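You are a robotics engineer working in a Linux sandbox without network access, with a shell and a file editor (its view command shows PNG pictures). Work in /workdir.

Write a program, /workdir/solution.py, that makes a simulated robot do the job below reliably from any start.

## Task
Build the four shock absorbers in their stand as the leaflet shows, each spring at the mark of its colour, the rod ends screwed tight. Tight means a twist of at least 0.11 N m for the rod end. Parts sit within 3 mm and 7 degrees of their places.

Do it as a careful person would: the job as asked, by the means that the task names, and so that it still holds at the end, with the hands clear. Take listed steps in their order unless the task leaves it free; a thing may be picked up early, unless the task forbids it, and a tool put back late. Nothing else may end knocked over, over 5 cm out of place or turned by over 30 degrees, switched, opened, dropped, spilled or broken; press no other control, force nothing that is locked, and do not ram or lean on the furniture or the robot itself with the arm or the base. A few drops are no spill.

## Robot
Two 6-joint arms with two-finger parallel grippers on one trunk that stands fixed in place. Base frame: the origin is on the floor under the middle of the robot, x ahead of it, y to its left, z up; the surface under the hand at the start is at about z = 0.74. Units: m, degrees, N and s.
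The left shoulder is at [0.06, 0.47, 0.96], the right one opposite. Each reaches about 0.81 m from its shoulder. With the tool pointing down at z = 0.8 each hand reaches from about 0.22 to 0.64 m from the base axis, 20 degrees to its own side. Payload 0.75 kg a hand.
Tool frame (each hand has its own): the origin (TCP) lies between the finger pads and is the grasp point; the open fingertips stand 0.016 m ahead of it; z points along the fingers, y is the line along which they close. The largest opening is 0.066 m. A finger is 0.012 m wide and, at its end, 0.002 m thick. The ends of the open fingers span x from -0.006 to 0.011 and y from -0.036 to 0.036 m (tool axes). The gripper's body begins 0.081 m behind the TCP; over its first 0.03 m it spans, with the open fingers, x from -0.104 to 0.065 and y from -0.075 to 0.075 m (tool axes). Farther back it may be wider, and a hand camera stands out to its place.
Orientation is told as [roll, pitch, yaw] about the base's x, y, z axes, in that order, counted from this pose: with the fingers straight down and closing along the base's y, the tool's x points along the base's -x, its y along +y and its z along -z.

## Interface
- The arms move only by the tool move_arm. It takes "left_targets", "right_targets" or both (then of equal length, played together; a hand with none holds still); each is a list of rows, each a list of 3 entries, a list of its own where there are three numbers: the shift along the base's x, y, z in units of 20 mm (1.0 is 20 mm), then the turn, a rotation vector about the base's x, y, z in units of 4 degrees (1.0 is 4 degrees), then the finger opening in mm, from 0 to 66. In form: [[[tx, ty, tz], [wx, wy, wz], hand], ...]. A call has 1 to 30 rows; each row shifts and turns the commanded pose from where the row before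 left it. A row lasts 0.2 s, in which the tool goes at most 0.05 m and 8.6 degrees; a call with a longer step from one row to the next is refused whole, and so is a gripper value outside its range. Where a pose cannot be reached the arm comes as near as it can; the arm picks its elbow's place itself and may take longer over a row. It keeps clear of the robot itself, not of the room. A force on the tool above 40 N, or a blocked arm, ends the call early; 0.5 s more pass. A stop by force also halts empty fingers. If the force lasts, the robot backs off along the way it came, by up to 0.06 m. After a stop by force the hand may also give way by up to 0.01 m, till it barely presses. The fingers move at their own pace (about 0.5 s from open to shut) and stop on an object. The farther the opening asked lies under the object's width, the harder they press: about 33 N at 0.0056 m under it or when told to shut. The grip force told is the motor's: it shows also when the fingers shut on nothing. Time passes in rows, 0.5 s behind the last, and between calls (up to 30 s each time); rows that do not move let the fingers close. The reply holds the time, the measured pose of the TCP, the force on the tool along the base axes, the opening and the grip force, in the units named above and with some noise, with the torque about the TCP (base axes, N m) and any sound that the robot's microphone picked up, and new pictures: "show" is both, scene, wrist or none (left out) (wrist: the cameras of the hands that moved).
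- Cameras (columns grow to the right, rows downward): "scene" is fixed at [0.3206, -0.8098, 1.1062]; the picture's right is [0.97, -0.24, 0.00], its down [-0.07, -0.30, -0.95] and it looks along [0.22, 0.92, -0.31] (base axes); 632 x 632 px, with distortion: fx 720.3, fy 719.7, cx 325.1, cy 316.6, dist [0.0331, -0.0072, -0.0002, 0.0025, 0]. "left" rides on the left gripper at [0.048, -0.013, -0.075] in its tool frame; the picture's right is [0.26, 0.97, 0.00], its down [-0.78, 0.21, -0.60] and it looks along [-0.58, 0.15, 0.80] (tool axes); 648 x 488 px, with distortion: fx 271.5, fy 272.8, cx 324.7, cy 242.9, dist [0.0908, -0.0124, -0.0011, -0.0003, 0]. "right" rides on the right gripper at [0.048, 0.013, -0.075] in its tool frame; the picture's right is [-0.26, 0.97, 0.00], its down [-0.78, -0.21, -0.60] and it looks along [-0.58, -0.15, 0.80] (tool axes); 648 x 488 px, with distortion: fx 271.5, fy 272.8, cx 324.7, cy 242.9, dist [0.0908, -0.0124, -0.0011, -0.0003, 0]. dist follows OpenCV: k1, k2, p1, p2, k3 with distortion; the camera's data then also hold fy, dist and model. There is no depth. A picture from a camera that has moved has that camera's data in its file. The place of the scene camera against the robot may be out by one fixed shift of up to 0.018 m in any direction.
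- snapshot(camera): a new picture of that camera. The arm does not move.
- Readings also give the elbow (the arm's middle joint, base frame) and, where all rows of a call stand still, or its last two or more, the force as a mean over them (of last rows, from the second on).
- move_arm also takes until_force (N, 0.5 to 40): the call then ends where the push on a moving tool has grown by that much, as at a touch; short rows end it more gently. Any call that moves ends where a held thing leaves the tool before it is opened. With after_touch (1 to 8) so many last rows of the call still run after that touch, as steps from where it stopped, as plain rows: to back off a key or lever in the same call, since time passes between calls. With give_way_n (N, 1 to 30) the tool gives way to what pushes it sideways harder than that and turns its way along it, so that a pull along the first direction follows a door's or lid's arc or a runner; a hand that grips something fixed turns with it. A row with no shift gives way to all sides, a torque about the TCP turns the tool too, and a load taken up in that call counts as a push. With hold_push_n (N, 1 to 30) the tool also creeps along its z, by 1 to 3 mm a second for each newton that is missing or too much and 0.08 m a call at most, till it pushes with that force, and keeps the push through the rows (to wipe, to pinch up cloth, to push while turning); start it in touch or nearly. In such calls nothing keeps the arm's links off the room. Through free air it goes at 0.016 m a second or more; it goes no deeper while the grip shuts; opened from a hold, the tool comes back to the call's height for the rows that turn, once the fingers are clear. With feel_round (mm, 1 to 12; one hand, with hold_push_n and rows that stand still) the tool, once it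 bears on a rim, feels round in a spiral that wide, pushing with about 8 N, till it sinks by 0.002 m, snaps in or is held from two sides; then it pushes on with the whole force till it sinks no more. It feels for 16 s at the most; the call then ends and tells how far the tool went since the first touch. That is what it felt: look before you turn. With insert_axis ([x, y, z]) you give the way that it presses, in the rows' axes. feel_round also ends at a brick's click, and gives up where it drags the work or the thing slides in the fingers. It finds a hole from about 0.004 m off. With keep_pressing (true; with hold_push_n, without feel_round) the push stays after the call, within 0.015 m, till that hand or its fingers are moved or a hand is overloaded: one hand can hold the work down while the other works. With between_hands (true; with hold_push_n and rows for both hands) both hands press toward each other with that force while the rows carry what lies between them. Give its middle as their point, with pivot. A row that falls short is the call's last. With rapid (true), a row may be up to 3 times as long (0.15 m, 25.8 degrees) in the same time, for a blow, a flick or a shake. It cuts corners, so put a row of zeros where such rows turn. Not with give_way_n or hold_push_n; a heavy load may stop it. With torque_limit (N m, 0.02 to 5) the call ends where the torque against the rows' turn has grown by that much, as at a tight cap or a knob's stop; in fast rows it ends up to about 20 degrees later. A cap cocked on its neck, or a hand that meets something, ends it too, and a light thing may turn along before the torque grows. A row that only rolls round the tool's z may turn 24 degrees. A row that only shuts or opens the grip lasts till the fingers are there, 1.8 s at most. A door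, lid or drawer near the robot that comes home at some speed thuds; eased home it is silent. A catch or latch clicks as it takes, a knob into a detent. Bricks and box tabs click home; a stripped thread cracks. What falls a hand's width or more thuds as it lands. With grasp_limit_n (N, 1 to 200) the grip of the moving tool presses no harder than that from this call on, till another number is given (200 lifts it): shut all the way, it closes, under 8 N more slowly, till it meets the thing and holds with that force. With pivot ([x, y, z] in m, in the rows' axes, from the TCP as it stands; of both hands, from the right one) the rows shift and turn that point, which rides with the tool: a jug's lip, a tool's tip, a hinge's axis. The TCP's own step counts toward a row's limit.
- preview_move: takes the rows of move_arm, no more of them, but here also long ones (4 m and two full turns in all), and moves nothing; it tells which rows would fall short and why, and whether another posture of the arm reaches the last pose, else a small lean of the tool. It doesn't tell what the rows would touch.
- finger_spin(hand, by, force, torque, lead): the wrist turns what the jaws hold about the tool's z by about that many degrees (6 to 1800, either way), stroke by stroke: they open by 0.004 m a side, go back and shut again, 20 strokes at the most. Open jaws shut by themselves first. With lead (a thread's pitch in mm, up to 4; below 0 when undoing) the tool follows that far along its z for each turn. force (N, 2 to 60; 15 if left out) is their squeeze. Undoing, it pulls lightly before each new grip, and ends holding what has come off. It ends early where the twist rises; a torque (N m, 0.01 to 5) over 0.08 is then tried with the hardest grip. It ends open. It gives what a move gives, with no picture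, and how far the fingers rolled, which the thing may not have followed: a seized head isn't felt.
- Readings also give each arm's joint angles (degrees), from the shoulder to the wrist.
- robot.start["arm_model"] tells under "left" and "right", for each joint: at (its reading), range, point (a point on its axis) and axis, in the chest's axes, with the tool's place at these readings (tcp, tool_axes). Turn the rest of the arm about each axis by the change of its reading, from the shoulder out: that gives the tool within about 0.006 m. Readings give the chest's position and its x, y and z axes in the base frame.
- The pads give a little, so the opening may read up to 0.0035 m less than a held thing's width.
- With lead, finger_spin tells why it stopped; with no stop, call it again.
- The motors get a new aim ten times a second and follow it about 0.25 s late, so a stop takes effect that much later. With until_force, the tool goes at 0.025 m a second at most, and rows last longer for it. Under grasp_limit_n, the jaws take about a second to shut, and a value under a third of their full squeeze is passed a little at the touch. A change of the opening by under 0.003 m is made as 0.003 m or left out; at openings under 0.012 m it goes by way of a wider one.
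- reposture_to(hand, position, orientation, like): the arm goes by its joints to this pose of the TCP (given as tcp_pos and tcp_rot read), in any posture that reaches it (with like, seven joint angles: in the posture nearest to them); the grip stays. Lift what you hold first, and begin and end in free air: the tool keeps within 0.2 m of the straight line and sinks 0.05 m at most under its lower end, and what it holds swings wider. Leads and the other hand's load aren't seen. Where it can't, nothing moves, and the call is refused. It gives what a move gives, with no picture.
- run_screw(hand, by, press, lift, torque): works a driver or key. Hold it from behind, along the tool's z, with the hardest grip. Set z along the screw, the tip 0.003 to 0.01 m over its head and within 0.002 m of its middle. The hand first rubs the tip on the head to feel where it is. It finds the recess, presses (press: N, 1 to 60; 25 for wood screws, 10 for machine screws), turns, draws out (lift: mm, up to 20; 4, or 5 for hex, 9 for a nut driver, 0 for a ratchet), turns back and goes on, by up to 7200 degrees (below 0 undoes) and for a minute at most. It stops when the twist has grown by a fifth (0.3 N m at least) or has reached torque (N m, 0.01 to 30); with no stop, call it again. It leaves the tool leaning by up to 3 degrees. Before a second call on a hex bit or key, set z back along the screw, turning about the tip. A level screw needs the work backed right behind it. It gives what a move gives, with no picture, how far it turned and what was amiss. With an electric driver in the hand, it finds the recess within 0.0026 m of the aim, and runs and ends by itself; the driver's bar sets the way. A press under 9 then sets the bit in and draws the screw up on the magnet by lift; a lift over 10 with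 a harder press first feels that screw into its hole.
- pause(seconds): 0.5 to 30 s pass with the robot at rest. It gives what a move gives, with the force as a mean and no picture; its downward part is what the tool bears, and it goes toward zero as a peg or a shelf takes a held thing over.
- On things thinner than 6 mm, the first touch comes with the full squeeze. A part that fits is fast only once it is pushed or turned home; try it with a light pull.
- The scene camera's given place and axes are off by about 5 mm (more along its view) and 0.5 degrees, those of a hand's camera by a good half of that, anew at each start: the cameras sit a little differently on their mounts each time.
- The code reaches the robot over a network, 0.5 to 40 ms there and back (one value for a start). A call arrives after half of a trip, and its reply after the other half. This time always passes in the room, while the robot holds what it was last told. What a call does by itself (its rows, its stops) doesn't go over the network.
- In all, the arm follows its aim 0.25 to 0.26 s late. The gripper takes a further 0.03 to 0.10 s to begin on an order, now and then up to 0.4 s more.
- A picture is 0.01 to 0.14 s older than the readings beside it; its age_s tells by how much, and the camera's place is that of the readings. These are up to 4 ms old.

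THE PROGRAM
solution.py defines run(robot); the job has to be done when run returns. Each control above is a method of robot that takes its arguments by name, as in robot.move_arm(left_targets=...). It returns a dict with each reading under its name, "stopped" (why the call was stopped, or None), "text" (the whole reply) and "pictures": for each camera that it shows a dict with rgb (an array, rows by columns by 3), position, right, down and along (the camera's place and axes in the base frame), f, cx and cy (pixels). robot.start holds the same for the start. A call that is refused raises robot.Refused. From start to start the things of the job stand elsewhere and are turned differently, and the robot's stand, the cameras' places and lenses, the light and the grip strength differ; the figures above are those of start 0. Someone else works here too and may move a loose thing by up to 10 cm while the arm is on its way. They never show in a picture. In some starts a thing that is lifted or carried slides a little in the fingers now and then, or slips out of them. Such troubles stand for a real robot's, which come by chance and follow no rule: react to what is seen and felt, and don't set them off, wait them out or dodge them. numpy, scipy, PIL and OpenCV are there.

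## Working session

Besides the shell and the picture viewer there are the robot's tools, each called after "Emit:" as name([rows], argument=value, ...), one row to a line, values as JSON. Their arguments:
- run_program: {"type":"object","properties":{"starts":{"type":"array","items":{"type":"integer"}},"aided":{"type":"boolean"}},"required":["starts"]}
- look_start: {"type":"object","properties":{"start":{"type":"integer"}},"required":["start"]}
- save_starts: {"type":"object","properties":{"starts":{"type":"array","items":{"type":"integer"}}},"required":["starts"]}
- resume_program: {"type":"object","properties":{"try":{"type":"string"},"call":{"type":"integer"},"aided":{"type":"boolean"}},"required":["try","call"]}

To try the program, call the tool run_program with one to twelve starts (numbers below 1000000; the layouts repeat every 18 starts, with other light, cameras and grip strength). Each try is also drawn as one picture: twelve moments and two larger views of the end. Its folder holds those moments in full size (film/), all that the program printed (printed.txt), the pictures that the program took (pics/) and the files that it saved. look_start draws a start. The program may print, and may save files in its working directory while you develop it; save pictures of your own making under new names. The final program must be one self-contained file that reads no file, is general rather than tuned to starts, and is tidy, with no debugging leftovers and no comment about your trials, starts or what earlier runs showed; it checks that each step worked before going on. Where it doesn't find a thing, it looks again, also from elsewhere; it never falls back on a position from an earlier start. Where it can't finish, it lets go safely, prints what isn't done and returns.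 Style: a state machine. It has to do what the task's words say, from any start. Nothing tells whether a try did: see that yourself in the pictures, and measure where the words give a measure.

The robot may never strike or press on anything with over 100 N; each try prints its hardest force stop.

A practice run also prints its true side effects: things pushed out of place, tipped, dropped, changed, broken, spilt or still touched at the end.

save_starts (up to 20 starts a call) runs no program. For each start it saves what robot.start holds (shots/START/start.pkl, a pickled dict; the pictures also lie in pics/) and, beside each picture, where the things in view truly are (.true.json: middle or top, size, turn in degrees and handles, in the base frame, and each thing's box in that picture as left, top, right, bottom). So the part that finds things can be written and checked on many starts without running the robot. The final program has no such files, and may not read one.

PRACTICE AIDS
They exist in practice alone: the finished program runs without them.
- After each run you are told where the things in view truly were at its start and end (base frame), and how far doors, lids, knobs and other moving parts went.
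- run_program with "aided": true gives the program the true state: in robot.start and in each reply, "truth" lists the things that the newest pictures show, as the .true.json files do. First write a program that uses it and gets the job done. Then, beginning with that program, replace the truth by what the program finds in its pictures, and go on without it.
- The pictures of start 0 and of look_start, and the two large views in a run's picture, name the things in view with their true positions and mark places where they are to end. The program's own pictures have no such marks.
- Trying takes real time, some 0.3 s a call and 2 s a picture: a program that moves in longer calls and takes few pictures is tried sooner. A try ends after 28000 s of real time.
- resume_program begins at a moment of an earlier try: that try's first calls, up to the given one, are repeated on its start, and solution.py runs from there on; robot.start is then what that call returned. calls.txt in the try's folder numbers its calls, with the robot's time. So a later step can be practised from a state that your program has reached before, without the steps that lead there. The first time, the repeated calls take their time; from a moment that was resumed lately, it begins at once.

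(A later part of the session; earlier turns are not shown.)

```bash
cd /workdir && wc -l src/*.py dev/*.py && cat src/00*.py src/10_geometry.py src/20_vision.py 2>/dev/null
```

```text
   148 src/10_geometry.py
   191 src/20_vision.py
   362 src/30_arm.py
    78 src/40_stand.py
   126 src/45_shapes.py
   174 src/50_parts.py
   150 src/60_plan.py
   146 src/65_moves.py
   307 src/70_sight.py
   138 src/75_screw.py
   491 src/80_job.py
    12 dev/an2.py
    22 dev/an3.py
    25 dev/an4.py
     7 dev/an5.py
    19 dev/an6.py
    21 dev/an7.py
    26 dev/cam.py
    16 dev/common.py
     6 dev/core_loader.py
    20 dev/crops.py
    25 dev/e1.py
    24 dev/e2.py
    21 dev/e3.py
    14 dev/e4.py
    17 dev/e5.py
    29 dev/e_all.py
    35 dev/e_hover.py
    49 dev/e_plan.py
    15 dev/e_survey.py
    11 dev/ed.py
    37 dev/fake.py
    62 dev/fingerfit.py
    50 dev/harness.py
    13 dev/heldset.py
    13 dev/heldstats.py
    29 dev/kin.py
    14 dev/lag.py
    72 dev/lib0.py
    75 dev/logs.py
   100 dev/main.py
    11 dev/p1.py
    16 dev/p2.py
    17 dev/p3.py
    42 dev/p4.py
    21 dev/p5.py
    18 dev/p6.py
    10 dev/p7.py
    36 dev/p8.py
   108 dev/probe.py
    22 dev/ramps.py
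    12 dev/rodlib.py
     6 dev/show.py
    99 dev/standfit.py
    15 dev/stats.py
    20 dev/viewpoint_old.py
  3643 total
"""Build four shock absorbers in their stand.

Lengths are in mm, angles in degrees, poses are 4 x 4 matrices. The world frame sits on the board under
the middle of the stand: z up, y along the row of slots toward the red mark.
"""
import collections
import contextlib
import copy
import enum
import itertools

import cv2
import numpy as np
from scipy.spatial import ConvexHull
from scipy.spatial.transform import Rotation

cv2.setNumThreads(1)
UP = np.array([0.0, 0.0, 1.0])


# ---------------------------------------------------------------- geometry

def spin(axis, degrees):
    """Turn about the x, y or z axis (0, 1, 2); takes arrays of angles too."""
    angle = np.radians(np.asarray(degrees, float))
    pose = np.tile(np.eye(4), angle.shape + (1, 1))
    i, j = (axis + 1) % 3, (axis + 2) % 3
    pose[..., i, i] = pose[..., j, j] = np.cos(angle)
    pose[..., j, i] = np.sin(angle)
    pose[..., i, j] = -np.sin(angle)
    return pose


def rx(degrees):
    return spin(0, degrees)


def ry(degrees):
    return spin(1, degrees)


def rz(degrees):
    return spin(2, degrees)


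def shift(x, y, z):
    pose = np.eye(4)
    pose[:3, 3] = x, y, z
    return pose


def raised(pose, height):
    return shift(0, 0, height) @ pose


def inverse(pose):
    return np.linalg.inv(pose)


def carry(pose, points):
    """Points of a frame, given in that frame's parent."""
    return np.asarray(points, float) @ np.swapaxes(pose[..., :3, :3], -1, -2) + (
        pose[..., None, :3, 3] if pose.ndim > 2 else pose[:3, 3])


def twist(vector):
    """Pose from a shift and a rotation vector."""
    pose = shift(*vector[:3])
    pose[:3, :3] = cv2.Rodrigues(np.radians(np.asarray(vector[3:], float)))[0]
    return pose


def untwist(pose):
    turn = Rotation.from_matrix(pose[..., :3, :3].reshape(-1, 3, 3)).as_rotvec(degrees=True)
    return np.concatenate([pose[..., :3, 3], turn.reshape(pose.shape[:-2] + (3,))], -1)


def nudged(pose, vector):
    """The pose shifted, and turned about its own origin, along its parent's axes."""
    moved = twist(np.r_[0, 0, 0, vector[3:]]) @ pose
    moved[:3, 3] = pose[:3, 3] + vector[:3]
    return moved


def gap(start, end):
    """The vector that nudges one pose into the other."""
    vector = untwist(end @ inverse(start))
    vector[..., :3] = end[..., :3, 3] - start[..., :3, 3]
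    return vector


def length(vector):
    return np.linalg.norm(vector, axis=-1)


def unit(vector):
    return vector / np.maximum(length(vector), 1e-12)[..., None]


def angle_between(a, b):
    return np.degrees(np.arccos(np.clip((unit(a) * unit(b)).sum(-1), -1, 1)))


def yaw_of(vector):
    return np.degrees(np.arctan2(vector[1], vector[0]))


def box_corners(xs, ys, zs):
    return np.array(list(itertools.product(xs, ys, zs)), float)


def ring_points(radius, z, count):
    angle = np.arange(count) * 2 * np.pi / count
    return np.c_[radius * np.cos(angle), radius * np.sin(angle), np.full(count, float(z))]


class Solid:
    """A convex body, kept as the planes of its faces."""

    def __init__(self, corners, planes=None):
        self.corners = np.asarray(corners, float)
        self.planes = np.unique(ConvexHull(corners).equations.round(6), axis=0) if planes is None else planes

    def at(self, pose):
        return Solid(carry(pose, self.corners), self.planes @ inverse(pose))

    def distance(self, points):
        """Distance from the nearest face's plane; negative inside."""
        return (points @ self.planes[:, :3].T + self.planes[:, 3]).max(-1)

    def hides(self, eye, points, margin):
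        """Which lines of sight pass through the body grown by the margin."""
        room = margin - (self.planes[:, :3] @ eye + self.planes[:, 3])
        rate = (points - eye) @ self.planes[:, :3].T
        reach = room / np.where(abs(rate) < 1e-9, 1e-9, rate)
        enter = np.where(rate < 0, reach, 0).max(-1)
        leave = np.where(rate >= 0, reach, 1).min(-1)
        return np.maximum(enter, 0) < np.minimum(leave, 1)


def box(xs, ys, zs):
    return Solid(box_corners(xs, ys, zs))


def drum(radius, low, high, sides=16):
    return Solid(np.vstack([ring_points(radius, low, sides), ring_points(radius, high, sides)]))


# ---------------------------------------------------------------- pictures

def sample(image, pixels):
    """Interpolated values of an image at an array of (column, row) places."""
    flat = pixels.reshape(-1, 2).astype(np.float32)
    padded = np.resize(flat, (len(flat) // 1024 + 1, 1024, 2))
    values = cv2.remap(image, padded, None, cv2.INTER_LINEAR, borderMode=cv2.BORDER_REPLICATE)
    return values.reshape((-1,) + image.shape[2:])[:len(flat)].reshape(pixels.shape[:-1] + image.shape[2:])


class View:
    """A picture, the pose of its camera, and the bodies known to be in the way."""

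    def __init__(self, picture, pose, screens=()):
        self.rgb = np.asarray(picture["rgb"])[..., :3].astype(np.float32)
        self.focal = np.array([picture["f"], picture.get("fy", picture["f"])])
        self.centre = np.array([picture["cx"], picture["cy"]])
        self.lens = np.array(picture.get("dist", [0, 0, 0, 0, 0]), float)
        self.pose = pose
        self.screens = list(screens)
        self.sighted = False

    @property
    def eye(self):
        return self.pose[:3, 3]

    def move_to(self, pose):
        """Correct the camera's pose; the screens ride along."""
        change = pose @ inverse(self.pose)
        self.screens = [screen.at(change) for screen in self.screens]
        self.pose = pose

    def project(self, points):
        local = (points - self.eye) @ self.pose[:3, :3]
        depth = np.maximum(local[..., 2], 1e-3)
        x, y = np.clip(local[..., 0] / depth, -2, 2), np.clip(local[..., 1] / depth, -2, 2)
        k1, k2, p1, p2, k3 = self.lens
        r2 = np.minimum(x * x + y * y, 3.0)
        scale = 1 + r2 * (k1 + r2 * (k2 + r2 * k3))
        u = x * scale + 2 * p1 * x * y + p2 * (r2 + 2 * x * x)
        v = y * scale + 2 * p2 * x * y + p1 * (r2 + 2 * y * y)
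        return np.stack([u, v], -1) * self.focal + self.centre

    def rays(self, pixels):
        matrix = np.array([[self.focal[0], 0, self.centre[0]], [0, self.focal[1], self.centre[1]], [0, 0, 1]])
        flat = cv2.undistortPointsIter(np.array(pixels, float).reshape(-1, 1, 2), matrix, self.lens, None, None,
                                       (cv2.TERM_CRITERIA_COUNT, 20, 0)).reshape(-1, 2)
        return np.c_[flat, np.ones(len(flat))] @ self.pose[:3, :3].T

    def on_level(self, pixels, z):
        rays = self.rays(pixels)
        return self.eye + rays * (z - self.eye[2]) / np.minimum(rays[:, 2:], -1e-3)

    def shows(self, points, others=(), margin=1.0):
        """Which points lie in the picture with nothing known in front of them."""
        pixels = self.project(points)
        seen = ((pixels > 3) & (pixels < np.array(self.rgb.shape[1::-1]) - 4)).all(-1)
        for solid, room in [(solid, 0.7) for solid in self.screens] + [(solid, margin) for solid in others]:
            seen[seen] = ~solid.hides(self.eye, points[seen], room)
        return seen


class Outline:
    """Points on a body's edges, with the edge's direction, its outer side, and the change of colour across it.

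    The colour is a weighting of red, green and blue that rises outward; all zeros stands for any change.
    """

    def __init__(self, points, along, outward, colour):
        self.points, self.along, self.outward, self.colour = (
            np.array(np.broadcast_to(np.asarray(a, float), np.shape(points))) for a in (points, along, outward, colour))

    def __getitem__(self, keep):
        return Outline(self.points[keep], self.along[keep], self.outward[keep], self.colour[keep])

    def __len__(self):
        return len(self.points)

    def at(self, pose):
        turn = pose[:3, :3].T
        return Outline(carry(pose, self.points), self.along @ turn, self.outward @ turn, self.colour)

    @staticmethod
    def join(pieces):
        return Outline(*(np.vstack([getattr(piece, field) for piece in pieces])
                         for field in ("points", "along", "outward", "colour")))

    @staticmethod
    def line(start, end, count, outward, colour):
        start, end = np.array(start, float), np.array(end, float)
        return Outline(np.linspace(start, end, count + 2)[1:-1], unit(end - start), outward, colour)

    @staticmethod
    def rectangle(xs, ys, z, counts, colour):
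        return Outline.join(
            [Outline.line((x, ys[0], z), (x, ys[1], z), counts[0], (side, 0, 0), colour) for x, side in zip(xs, (-1, 1))]
            + [Outline.line((xs[0], y, z), (xs[1], y, z), counts[1], (0, side, 0), colour) for y, side in zip(ys, (-1, 1))])

    def traced(self, view):
        """Pixels, and unit vectors along and across the edge in the picture."""
        pixels = view.project(self.points)
        along = unit(view.project(self.points + 0.1 * self.along) - pixels)
        across = along[:, ::-1] * [1, -1]
        side = ((view.project(self.points + 0.1 * self.outward) - pixels) * across).sum(1)
        return pixels, along, across * np.where(side < 0, -1, 1)[:, None]


ANY = np.zeros(3)
LIGHTER = np.full(3, 0.5)
DARKER = -LIGHTER
EDGE_STEP = 0.5


def edge_profiles(view, outline, radius):
    """Strength of the expected edge at offsets across each outline point."""
    pixels, along, across = outline.traced(view)
    offsets = np.arange(-radius - 1.5, radius + 1.51, EDGE_STEP)
    places = pixels[:, None] + across[:, None] * offsets[:, None]
    profile = sum(sample(view.rgb, places + k * along[:, None]) for k in (-1, 0, 1)) / 3
    change = profile[:, 2:] - profile[:, :-2]
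    signed = (change * outline.colour[:, None]).sum(2)
    strength = np.where(outline.colour.any(1)[:, None], signed, length(change))
    return pixels, across, offsets[1:-1], strength


def find_edges(view, outline, radius, weakest=4.0):
    """The edge nearest each outline point: where it is, the way across it, and whether there is one."""
    pixels, across, offsets, strength = edge_profiles(view, outline, radius)
    before, here, after = strength[:, :-2], strength[:, 1:-1], strength[:, 2:]
    peaks = np.where((here >= before) & (here >= after) & (here > weakest), np.sqrt(abs(here)), 0)
    rows = np.arange(len(pixels))
    best = np.argmax(peaks * np.exp(-0.5 * (offsets[1:-1] / radius) ** 2), 1)
    a, b, c = before[rows, best], here[rows, best], after[rows, best]
    offset = offsets[1:-1][best] + EDGE_STEP * np.clip((a - c) / (2 * (a - 2 * b + c) - 1e-9), -1, 1)
    return pixels + across * offset[:, None], across, peaks[rows, best] > 0


def edge_slopes(view, points, across, pivot):
    """Pixels across the edge for each mm and degree by which the body is nudged."""
    pixels = view.project(points)
    slope = np.stack([((view.project(points + 0.01 * e) - pixels) * across).sum(1) / 0.01 for e in np.eye(3)], 1)
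    return np.hstack([slope, np.radians(np.cross(points - pivot, slope))])


class Fit:
    """A pose, its covariance as a nudge, and how many outline points were looked for and found."""

    def __init__(self, pose, spread, sought=0, found=0):
        self.pose, self.sought, self.found = pose, sought, found
        self.spread = np.diag(np.square(spread)) if np.ndim(spread) == 1 else spread

    @property
    def share(self):
        return self.found / max(self.sought, 1)

    def merit(self):
        return self.found * self.share


EDGE_NOISE = 0.7
TURN_DAMPING = np.diag([0, 0, 0, 0.06, 0.06, 0.06, 0])


def fit_outline(view, outline_at, guess, radii, weakest=4.0, swell=0.01):
    """Pull a pose onto the picture's edges, in ever narrower searches; outline_at gives the visible outline.

    Blur may move all edges outward or inward alike, by about swell pixels.
    """
    prior = np.diag(np.full(7, swell ** -2.0))
    prior[:6, :6] = np.linalg.inv(guess.spread)
    pose, growth, weight, miss, outline = guess.pose, 0.0, prior, np.zeros(0), ()
    for radius in radii:
        outline = outline_at(pose)
        if len(outline) < 6:
            return Fit(guess.pose, guess.spread)
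        targets, across, present = find_edges(view, outline, radius, weakest)
        own = carry(inverse(pose), outline.points[present])
        targets, across = targets[present], across[present]
        for scale in (radius / 2, radius / 3, radius / 4, radius / 4):
            points = carry(pose, own)
            miss = ((targets - view.project(points)) * across).sum(1) - growth
            slopes = np.c_[edge_slopes(view, points, across, pose[:3, 3]), np.ones(len(points))]
            trust = 1 / (1 + (miss / scale) ** 2) / max(EDGE_NOISE, scale) ** 2
            weight = prior + slopes.T @ (slopes * trust[:, None])
            pull = slopes.T @ (miss * trust) + prior @ np.r_[gap(pose, guess.pose), -growth]
            step = np.linalg.solve(weight + TURN_DAMPING, pull)
            pose, growth = nudged(pose, step[:6]), growth + step[6]
    close = max(0.8, 0.45 * view.focal[0] / length(pose[:3, 3] - view.eye))
    return Fit(pose, np.linalg.inv(weight)[:6, :6], len(outline), int((abs(miss) < close).sum()))
```

```bash
cd /workdir && cat src/30_arm.py src/40_stand.py
```

```text
# ---------------------------------------------------------------- arms

SHOULDER = (60.0, 470.0, 960.0)
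ELBOW = (59.5, 0.0, 300.0)
FOREARM, HAND = 300.0, 199.7
JOINT_LOW = np.array([-170.0, -95, 30, -168, 10, -170])
JOINT_HIGH = np.array([170.0, 67.5, 170, 168, 120, 170])
COMMAND_LOW = np.array([-174.0, -103, 16, -174, 3, -174])
COMMAND_HIGH = np.array([174.0, 69.5, 177, 174, 125, 174])
SAG = np.array([0, 1.25, 1.1, 6.0, 7.0, 0])
FRICTION = np.array([0.12, 0.8, 0.46, 0.2, 0.26, 0.15])
RUN_UP = np.array([0.3, 0.9, 0.5, 0.45, 0.45, 0.4])
ROW_SHIFT, ROW_TURN, CALL_ROWS = 45.0, 8.0, 30
WIDEST = 66.0
NOMINAL_MOUNT = np.array([[-0.2560, -0.7756, -0.5770, 48.3], [0.9667, -0.2055, -0.1527, 12.8],
                          [-0.0005, -0.5969, 0.8023, -74.7], [0, 0, 0, 1]])
FINGER_TIP = 15.9
PAD_POINT = (4.0, 0.0, 12.0)
FINGER_BLADE = Solid([(-0.7, 0, FINGER_TIP), (9.5, 0, FINGER_TIP), (-0.7, 2, FINGER_TIP), (9.5, 2, FINGER_TIP),
                      (15.4, 2.5, -15), (15.4, 15.1, -15), (-13, 15, -15), (-28, 6, -58), (-28, 24, -58),
                      (24, 5, -58), (24, 24, -58)])
FINGER_KNUCKLE = drum(10.5, 6.3, 28.5, 12).at(shift(16.2, 0, -48) @ rx(-90))
FINGER_ROOT = box((-20, 20), (12, 45), (-62, -54))
MIRROR = np.diag([1.0, -1, 1, 1])
HAND_BODY = [box((-32, 30), (-75, 75), (-100, -60)), box((28, 66), (-25, 25), (-97, -75)),
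             Solid([(x, y, z) for x, z in ((-100, -98), (-110, -120), (-65, -139), (-30, -135), (-30, -115))
                    for y in (-25, 25)]), box((-36, 36), (-38, 38), (-225, -100))]
TRUNK_EDGE = np.array([174.0, 840.0])


def finger_solids(opening):
    return [solid.at(side @ shift(0, opening / 2, 0))
            for side in (np.eye(4), MIRROR) for solid in (FINGER_BLADE, FINGER_KNUCKLE, FINGER_ROOT)]


HAND_POINTS = np.vstack([(solid.corners[:, None] + solid.corners).reshape(-1, 3) / 2 for solid in HAND_BODY]
                        + [solid.corners for solid in finger_solids(WIDEST)[::3]])
HAND_POINTS = np.unique(HAND_POINTS, axis=0)


def finger_outline(opening):
    half = Outline.join([
        Outline.line((-0.72, 0.08, FINGER_TIP), (-20.8, 5.55, -40), 26, (-1, -1, 0), LIGHTER),
        Outline.line((0.5, 0.08, FINGER_TIP), (8.5, 0.08, FINGER_TIP), 7, (0, -1, 0.5), LIGHTER),
        Outline.line((9.5, 0.58, FINGER_TIP), (15.4, 15.1, -15), 18, (1, 0.5, 1), LIGHTER)]).at(shift(0, opening / 2, 0))
    return Outline.join([half, half.at(MIRROR)])


def links(sign, joints):
    """Frames of the shoulder, the elbow, the wrist and the tool in the base frame."""
    q = np.moveaxis(np.asarray(joints, float), -1, 0)
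    shoulder = shift(SHOULDER[0], -sign * SHOULDER[1], SHOULDER[2]) @ rz(sign * q[0]) @ ry(q[1])
    elbow = shoulder @ shift(*ELBOW) @ ry(q[2])
    wrist = elbow @ shift(0, 0, FOREARM) @ rz(sign * q[3]) @ ry(q[4])
    return shoulder, elbow, wrist, wrist @ rz(sign * q[5]) @ shift(0, 0, HAND)


def joints_for(sign, tool):
    """Joint angles, elbow up and wrist bent forward, for tool poses in the base frame; NaN out of reach."""
    wrist = tool[..., :3, 3] - HAND * tool[..., :3, 2] - [SHOULDER[0], -sign * SHOULDER[1], SHOULDER[2]]
    upper, crank = np.hypot(ELBOW[0], ELBOW[2]), np.arctan2(ELBOW[0], ELBOW[2])
    cosine = (length(wrist) ** 2 - upper ** 2 - FOREARM ** 2) / (2 * upper * FOREARM)
    bend = np.arccos(np.where(abs(cosine) <= 1, cosine, np.nan))
    waist = np.degrees(np.arctan2(wrist[..., 1], wrist[..., 0]))
    lift = np.degrees(np.arctan2(length(wrist[..., :2]), wrist[..., 2]) - crank
                      - np.arctan2(FOREARM * np.sin(bend), upper + FOREARM * cosine))
    elbow = np.degrees(bend + crank)
    rest = ry(-lift - elbow) @ rz(-waist) @ tool
    return np.stack([sign * waist, lift, elbow, sign * np.degrees(np.arctan2(rest[..., 1, 2], rest[..., 0, 2])),
                     np.degrees(np.arccos(np.clip(rest[..., 2, 2], -1, 1))),
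                     sign * np.degrees(np.arctan2(rest[..., 2, 1], -rest[..., 2, 0]))], -1)


def weight_levers(sign, joints):
    """Lever of the arm's own weight on each joint, in m of the hand's weight."""
    shoulder, elbow, wrist, tool = links(sign, joints)
    s, e, w = shoulder[..., :3, 3], elbow[..., :3, 3], wrist[..., :3, 3]
    hand, fore, upper = w + 90 * tool[..., :3, 2], (e + w) / 2, (s + e) / 2

    def lever(point, origin, axis):
        return (np.cross(point - origin, -UP) * axis).sum(-1) / 1000

    pitch = shoulder[..., :3, 1]
    none = np.zeros(s.shape[:-1])
    return np.stack([none, lever(hand, s, pitch) + 0.9 * lever(fore, s, pitch) + 0.8 * lever(upper, s, pitch),
                     lever(hand, e, pitch) + 0.9 * lever(fore, e, pitch), sign * lever(hand, w, elbow[..., :3, 2]),
                     lever(hand, w, wrist[..., :3, 1]), none], -1)


def hanging(heading, tilt, roll=0):
    """Tool orientation with the fingers tilted from straight down toward the heading."""
    return rz(heading) @ ry(180 - np.asarray(tilt)) @ rz(roll)


class Calibration:
    """Where the tool truly is for given joint readings, learnt from the camera's views of the stand.

    The unknowns are the joints' offsets, their give under the arm's weight, the base's place and the tool's.
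    """
    DOUBT = np.array([1.5, 1.5, 1.5, 4, 4, 3] + [0.01, 1.5, 1.5, 4, 4, 0.01]
                     + [40, 40, 3, 0.15, 0.15, 1.5] + [1.5, 1.5, 2.5, 0.3, 0.3, 0.3])

    def __init__(self, sign, base):
        self.sign, self.base = sign, base
        self.values = np.zeros(len(self.DOUBT))
        self.sightings = []

    @property
    def shoulder(self):
        return (twist(self.values[12:18]) @ self.base @ links(self.sign, np.zeros(6))[0])[:3, 3]

    def tool(self, joints, values=None):
        values = self.values if values is None else values
        true = joints + values[:6] + values[6:12] * weight_levers(self.sign, joints)
        return twist(values[12:18]) @ self.base @ links(self.sign, true)[3] @ twist(values[18:])

    def joints(self, tool):
        values = self.values
        true = joints_for(self.sign, inverse(twist(values[12:18]) @ self.base) @ tool @ inverse(twist(values[18:])))
        read = true - values[:6]
        for _ in range(2):
            read = true - values[:6] - values[6:12] * weight_levers(self.sign, read)
        return read

    def reframe(self, change):
        """Carry all that is known over into a new world frame."""
        place = twist(self.values[12:18])
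        self.base = inverse(place) @ change @ place @ self.base
        self.sightings = [(joints, change @ tool, spread) for joints, tool, spread in self.sightings]

    def learn(self, joints, tool, spread):
        """Add a measured tool pose; sightings from postures like this one count the most."""
        self.sightings = self.sightings[:8] + self.sightings[8:][-30:] + [(joints, tool, spread)]
        postures, tools, spreads = (np.array(column) for column in zip(*self.sightings))
        far = 1 - np.exp(-length((postures - joints) * [1, 1, 1, 0.4, 0.4, 0.4]) / 25)
        slack = (0.15 + 0.55 * far)[:, None] * [1, 1, 1, 0.3, 0.3, 0.3]
        whiten = np.linalg.inv(np.linalg.cholesky(spreads + slack[:, None] ** 2 * np.eye(6)))

        def misses(values):
            return (whiten @ gap(self.tool(postures, values), tools)[..., None])[..., 0]

        for step in range(3 if len(postures) < 8 else 1):
            miss = misses(self.values)
            trust = np.repeat(1 / (1 + (length(miss) / 6) ** 2), 6) if len(postures) > 3 else np.ones(miss.size)
            slopes = np.stack([(miss - misses(self.values + 0.01 * e)).ravel() / 0.01
                               for e in np.eye(len(self.values))], 1)
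            weight = slopes.T @ (slopes * trust[:, None]) + np.diag(self.DOUBT ** -2.0)
            self.values = self.values + np.linalg.solve(
                weight, slopes.T @ (miss.ravel() * trust) - self.values / self.DOUBT ** 2)


class Blocked(Exception):
    """The robot ended a move early."""


class Arm:
    """One arm, moved in the world frame with the lag of its joints made good."""

    def __init__(self, robot, name, base):
        self.robot, self.name = robot, name
        self.sign = 1 if name == "right" else -1
        self.model = Calibration(self.sign, base)
        self.mount = NOMINAL_MOUNT if self.sign > 0 else MIRROR @ NOMINAL_MOUNT @ np.diag([-1.0, 1, 1, 1])
        self.mount_found = False
        self.trim = np.zeros((2, 6))
        self.asked = WIDEST
        self.wood = None
        self.read(robot.start)
        self.command = self.joints.copy()

    def read(self, reply):
        self.reply = reply
        pose = shift(*np.array(reply[self.name + "_tcp_pos"]) * 1000)
        pose[:3, :3] = Rotation.from_euler("xyz", reply[self.name + "_tcp_rot"], degrees=True).as_matrix()
        self.joints = joints_for(self.sign, pose @ ry(180))
        if np.isnan(self.joints).any():
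            self.joints = np.delete(reply[self.name + "_joint angles"], 2)
        self.opening = reply[self.name + "_grip_width"] * 1000
        self.torque = -np.dot(reply[self.name + "_moment"], (pose @ ry(180))[:3, 2])

    @property
    def tool(self):
        return self.model.tool(self.joints)

    def can_reach(self, joints):
        return ((joints > JOINT_LOW) & (joints < JOINT_HIGH)).all(-1)

    def trunk_room(self, joints):
        """Room to spare between the hand and the robot's own cross bar."""
        points = carry(links(self.sign, joints)[3], HAND_POINTS)
        return length(np.maximum(points[..., ::2] - TRUNK_EDGE, 0)).min(-1) - 14

    def reposture(self, joints):
        """Go by the robot's own planner, after which the commanded pose is known exactly."""
        pose = links(self.sign, joints)[3] @ ry(180)
        angles = Rotation.from_matrix(pose[:3, :3]).as_euler("xyz", degrees=True)
        self.read(self.robot.reposture_to(hand=self.name, position=(pose[:3, 3] / 1000).tolist(),
                                          orientation=angles.tolist(), like=np.insert(joints, 2, 0).tolist()))
        self.command = np.array(joints, float)

    def resync(self, command):
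        """State the command anew, since the robot's own may have drifted from the sum of the rows."""
        with contextlib.suppress(self.robot.Refused):
            self.reposture(np.clip(command, COMMAND_LOW, COMMAND_HIGH))

    def lag(self, joints, way):
        """How far the command has to lead a joint that is moving the given way."""
        return way * FRICTION - SAG * weight_levers(self.sign, joints) + np.where(way > 0, *self.trim)

    def resting_command(self, joints):
        """The command in the middle of the joints' friction, at which the arm does not creep."""
        return joints + (self.lag(joints, 1) + self.lag(joints, -1)) / 2

    def follow(self, path, rest=0, picture=False, gain=0.4, **options):
        """Lead the joints along a path, one row to each of its points."""
        commands, reached, lead = [self.command], self.joints.copy(), self.command - self.joints
        way = np.zeros(6)
        for joints in path:
            moving = abs(joints - reached) > 0.02
            way = np.where(moving, np.sign(joints - reached), way)
            reached = np.where(moving, joints, reached)
            commands.append(reached + np.where(way == 0, lead, self.lag(reached, way)))
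        commands[1:] = np.clip(commands[1:], COMMAND_LOW, COMMAND_HIGH)
        self.play(np.array(commands), rest, picture, **options)
        surprise = (self.command - self.joints - self.lag(self.joints, way)) * abs(way)
        surprise /= max(1.0, abs(surprise).max() / 0.8)
        self.trim = np.clip(self.trim + gain * surprise * np.where([way > 0, way < 0], 1, 0.6), -0.8, 0.8)

    def play(self, commands, rest, picture=False, **options):
        """Send commanded joint angles as rows, split where a row would be too long."""
        poses = links(self.sign, commands)[3]
        steps = gap(poses[:-1], poses[1:]) if len(poses) > 1 else np.zeros((0, 6))
        rows = []
        for step in steps:
            pieces = int(max(length(step[:3]) / 49.5, length(step[3:]) / 8.5)) + 1
            rows += [[(step[:3] / pieces / 20).tolist(), (step[3:] / pieces / 4).tolist(), self.asked]] * pieces
        rows += [[[0, 0, 0], [0, 0, 0], self.asked]] * rest
        self.command = commands[-1]
        if len(steps):
            options.setdefault("give_way_n", 30)
        self.send(rows, picture, **options)

    def send(self, rows, picture=False, **options):
        for first in range(0, len(rows), CALL_ROWS):
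            if picture and first + CALL_ROWS >= len(rows):
                options["show"] = "wrist"
            self.read(self.robot.move_arm(**{self.name + "_targets": rows[first:first + CALL_ROWS]}, **options))
            if self.reply["stopped"]:
                self.command = self.joints + self.lag(self.joints, np.ones(6)) - FRICTION
                raise Blocked(self.reply["stopped"])
            if self.name + " hand out of reach" in self.reply["text"]:
                self.command = self.joints + self.lag(self.joints, np.ones(6)) - FRICTION
                raise Blocked("out of reach")

    def paced(self, path, fastest=1.0):
        """A finely divided joint path resampled to rows that start and end gently."""
        poses = links(self.sign, path)[3]
        steps = gap(poses[:-1], poses[1:])
        cost = np.maximum.reduce([length(steps[:, :3]) / ROW_SHIFT, length(steps[:, 3:]) / ROW_TURN,
                                  abs(np.diff(path, axis=0)).max(1) / 12]) / fastest
        clock = np.r_[0, np.cumsum(cost + 1e-9)]
        rows = np.r_[0.45, np.ones(max(int(np.ceil(clock[-1] - 1.2)), 0)), 0.55, 0.2]
        ticks = np.cumsum(rows) / rows.sum() * clock[-1]
        return np.stack([np.interp(ticks, clock, column) for column in path.T], 1)

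    def straight(self, goal, start=None):
        """Joint path that takes the tool straight to a pose."""
        start = self.tool if start is None else start
        vector = gap(start, goal)
        count = int(max(length(vector[:3]) / 5, length(vector[3:]) / 2)) + 2
        return self.model.joints(np.array([nudged(start, vector * t) for t in np.linspace(0, 1, count)]))

    def slide(self, goal, speed=15.0, **options):
        """Move the tool straight to a pose, by about so many mm a row."""
        path = self.straight(goal)
        if np.isnan(path).any():
            raise Blocked("out of reach")
        self.follow(self.paced(path, speed / ROW_SHIFT), **options)

    def land(self, goal, point=(0, 0, 0), tolerance=0.4):
        """Put a point of the tool where it is in the goal pose.

        Every try ends with each joint moving as it will in a descent, so that its friction repeats itself.
        """
        joints = self.model.joints(goal)
        way = np.where(self.model.joints(raised(goal, -5)) > joints, 1.0, -1.0)
        if np.isnan(joints).any():
            raise Blocked("out of reach")
        for attempt in range(6):
            if attempt % 3 == 0:
                self.resync(self.command)
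            self.follow([joints - way * RUN_UP * share for share in (1, 1, 0.4, 0.1, 0)], rest=1, gain=0.7 if attempt else 0.9)
            error = carry(self.tool, point) - carry(goal, point)
            if length(error[:2]) < tolerance * (1 + 0.25 * attempt) and abs(error[2]) < 1.2 + 0.4 * attempt:
                return
        if length(error * [1, 1, 0.4]) > 2:
            raise Blocked("the hand does not get to its place")

    def sink(self, depth, speed=2.0, **options):
        """Go straight down with the joints' lag left as it is; gives how far the tool really went."""
        start = self.tool
        rows = int(np.ceil(abs(depth) / speed))
        path = self.model.joints(np.array([raised(start, -step) for step in np.linspace(0, depth, rows + 1)]))
        if np.isnan(path).any():
            raise Blocked("out of reach")
        self.play(np.clip(self.command + path - path[0], COMMAND_LOW, COMMAND_HIGH), 1, **options)
        return start[2, 3] - self.tool[2, 3]

    def descend(self, goal, rise, point=PAD_POINT):
        """Come straight down on a pose from so far above it, and stay there."""
        self.slide(raised(goal, rise + 2), 12)
        self.land(raised(goal, rise), point, 0.5)
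        for _ in range(3):
            left = self.tool[2, 3] - goal[2, 3]
            if left < 0.7 or self.sink(left, 3) < 0.2 * left:
                break
        self.relax()

    def relax(self):
        self.play(np.array([self.command, self.resting_command(self.joints)]), 0)

    def roll(self, degrees, step=23.0, rest=0, **options):
        """Turn the last joint alone, clockwise as the tool looks."""
        count = int(abs(degrees) / step) + 1
        turn = links(self.sign, self.command)[3][:3, 2] * degrees / count / 4
        self.command = self.command + np.r_[np.zeros(5), self.sign * degrees]
        self.send([[[0, 0, 0], turn.tolist(), self.asked]] * count + [[[0, 0, 0], [0, 0, 0], self.asked]] * rest,
                  give_way_n=30, **options)

    def grip(self, opening, force=None, picture=False):
        self.asked = float(np.clip(opening, 0, WIDEST))
        options = {"grasp_limit_n": force} if force else {}
        self.play(self.command[None], 1, picture, **options)

    def view(self):
        """The hand camera's picture that came with the last reply, or a new one."""
        picture = (self.reply.get("pictures") or {}).get(self.name)
        if picture is None:
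            self.play(self.command[None], 1, True)
            picture = self.reply["pictures"][self.name]
        tool = self.tool
        return View(picture, tool @ self.mount, [solid.at(tool) for solid in finger_solids(self.opening)])

    def find_mount(self):
        """Measure where the camera sits on the hand by the outline of the open fingers, unless that is known."""
        if self.mount_found:
            return
        outline, own = finger_outline(self.opening), self.view()
        colours = own.rgb
        own.pose, own.screens, own.rgb = self.mount, [], 60 * np.log(colours + 20)

        def visible(pose):
            placed = outline.at(pose @ shift(*-self.mount[:3, 3]))
            return placed[own.shows(placed.points)]

        fit = fit_outline(own, visible, Fit(shift(*self.mount[:3, 3]), [4, 4, 4, 0.3, 0.3, 0.3]), (24, 20, 12, 6, 3), 8)
        own.rgb = colours
        fit = fit_outline(own, visible, Fit(fit.pose, [2, 2, 2, 0.3, 0.3, 0.3]), (2, 2))
        if fit.found > 50:
            self.mount, self.mount_found = inverse(fit.pose @ shift(*-self.mount[:3, 3])) @ self.mount, True


# ---------------------------------------------------------------- the stand

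BOARD_HEIGHT = 749.0
PLATE_TOP, BLOCK_TOP = 8.2, 20.8
SLOTS = (-72.0, -24.0, 24.0, 72.0)
LABEL_X, LABEL_Y = (-38.75, -21.6), (6.0, 90.0)
STAND_BLOCK = box((-17.45, 17.45), (-97.5, 97.5), (0, BLOCK_TOP))
STAND_PLATE = box((-41.1, 40.8), (-103.9, 103.9), (0, PLATE_TOP))
STAND_OUTLINE = Outline.join(
    [Outline.rectangle(LABEL_X, LABEL_Y, PLATE_TOP, (28, 8), (0, 0.5, 0.5)),
     Outline.rectangle(LABEL_X, (-LABEL_Y[1], -LABEL_Y[0]), PLATE_TOP, (28, 8), (0, 0, 1)),
     Outline.rectangle((-41.1, 40.8), (-103.9, 103.9), PLATE_TOP, (40, 16), (0, 0, -1)),
     Outline.rectangle((-17.45, 17.45), (-97.5, 97.5), BLOCK_TOP, (40, 8), DARKER)]
    + [Outline.rectangle((-4.1, 4.1), (y - 6.55, y + 6.55), BLOCK_TOP, (5, 3), LIGHTER) for y in SLOTS])


def search_labels(view, reach, turns, sizes):
    """Match the red and the yellow mark against the picture laid flat; gives the stand's pose."""
    cell = 2.0
    smooth = cv2.GaussianBlur(view.rgb, (0, 0), 1) + 8
    red = np.clip(np.log(smooth[..., 0] / smooth[..., 1]) - 0.3, 0, 0.8)
    yellow = np.clip(np.log(smooth[..., 1] / smooth[..., 2]) - 0.6, 0, 0.8) * (red < 0.2)
    ticks = np.arange(-reach - 120, reach + 121, cell)
    grid = np.stack(np.meshgrid(ticks, ticks, [PLATE_TOP], indexing="ij"), -1)[:, :, 0]
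    pixels = view.project(grid)
    inside = ((pixels > 0) & (pixels < view.rgb.shape[1::-1])).all(-1)
    flats = [sample(layer, pixels) * inside for layer in (red, yellow)]
    ticks = np.arange(-120, 121, cell)
    patch = np.stack(np.meshgrid(ticks, ticks, [0], indexing="ij"), -1)[:, :, 0]
    best = (-np.inf, None)
    for turn, size in itertools.product(turns, sizes):
        own = carry(rz(-turn), patch) / size
        scores = []
        for flat, side in zip(flats, (1, -1)):
            outside = np.maximum(abs(own[..., 0] - np.mean(LABEL_X)) - np.ptp(LABEL_X) / 2,
                                 abs(side * own[..., 1] - np.mean(LABEL_Y)) - np.ptp(LABEL_Y) / 2)
            inner, rim = outside < 0, (outside > 1) & (outside < 8)
            kernel = (inner / inner.sum() - rim / rim.sum()).astype(np.float32)
            scores.append(cv2.matchTemplate(flat.astype(np.float32), kernel, cv2.TM_CCORR))
        score = np.minimum(*scores) + 0.5 * sum(scores)
        i, j = np.unravel_index(np.argmax(score), score.shape)
        if score[i, j] > best[0]:
            place = np.array([i * cell - reach, j * cell - reach, 0])
            best = (score[i, j], shift(*(view.eye + (place - view.eye) / size)) @ rz(turn))
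    return best[1]


def fit_stand(view, guess, radii, others=()):
    def visible(pose):
        outline = STAND_OUTLINE.at(pose)
        outline = outline[~STAND_BLOCK.at(pose).hides(view.eye, outline.points, -0.2)]
        return outline[view.shows(outline.points, others, 2.0)]

    return fit_outline(view, visible, guess, radii)


def sight_stand(arm, view, guess, radii, least, others=()):
    """Take the camera's pose from the stand's edges, if at least so many points show, and teach it to the arm."""
    fit = fit_stand(view, guess, radii, others)
    change = gap(guess.pose, fit.pose)
    if fit.found < least or fit.share < 0.4 or change @ np.linalg.solve(guess.spread, change) > 16:
        return
    tool = inverse(fit.pose) @ view.pose @ inverse(arm.mount)
    lever = np.eye(6)
    lever[:3, 3:] = np.radians(np.cross(np.eye(3), tool[:3, 3])).T
    arm.model.learn(arm.joints, tool, 4 * lever @ fit.spread @ lever.T)
    view.move_to(arm.tool @ arm.mount)
    view.sighted = True


def stand_slide(view, others):
    """How the stand has slid on the board, if a view shows that it has."""
    guesses = (np.eye(4), search_labels(view, 110, np.arange(-15, 16, 5), (1.0,)))
    fit = max((fit_stand(view, Fit(guess, [8, 8, 1, 0.3, 0.3, 4]), (10, 8, 6, 4, 2.5, 2), others) for guess in guesses),
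              key=Fit.merit)
    slide, slots = shift(*fit.pose[:2, 3], 0) @ rz(yaw_of(fit.pose[:3, 0])), box_corners([0], SLOTS, [0])
    return slide if fit.merit() > 70 and length(carry(slide, slots) - slots).max() > 1.3 else None
```

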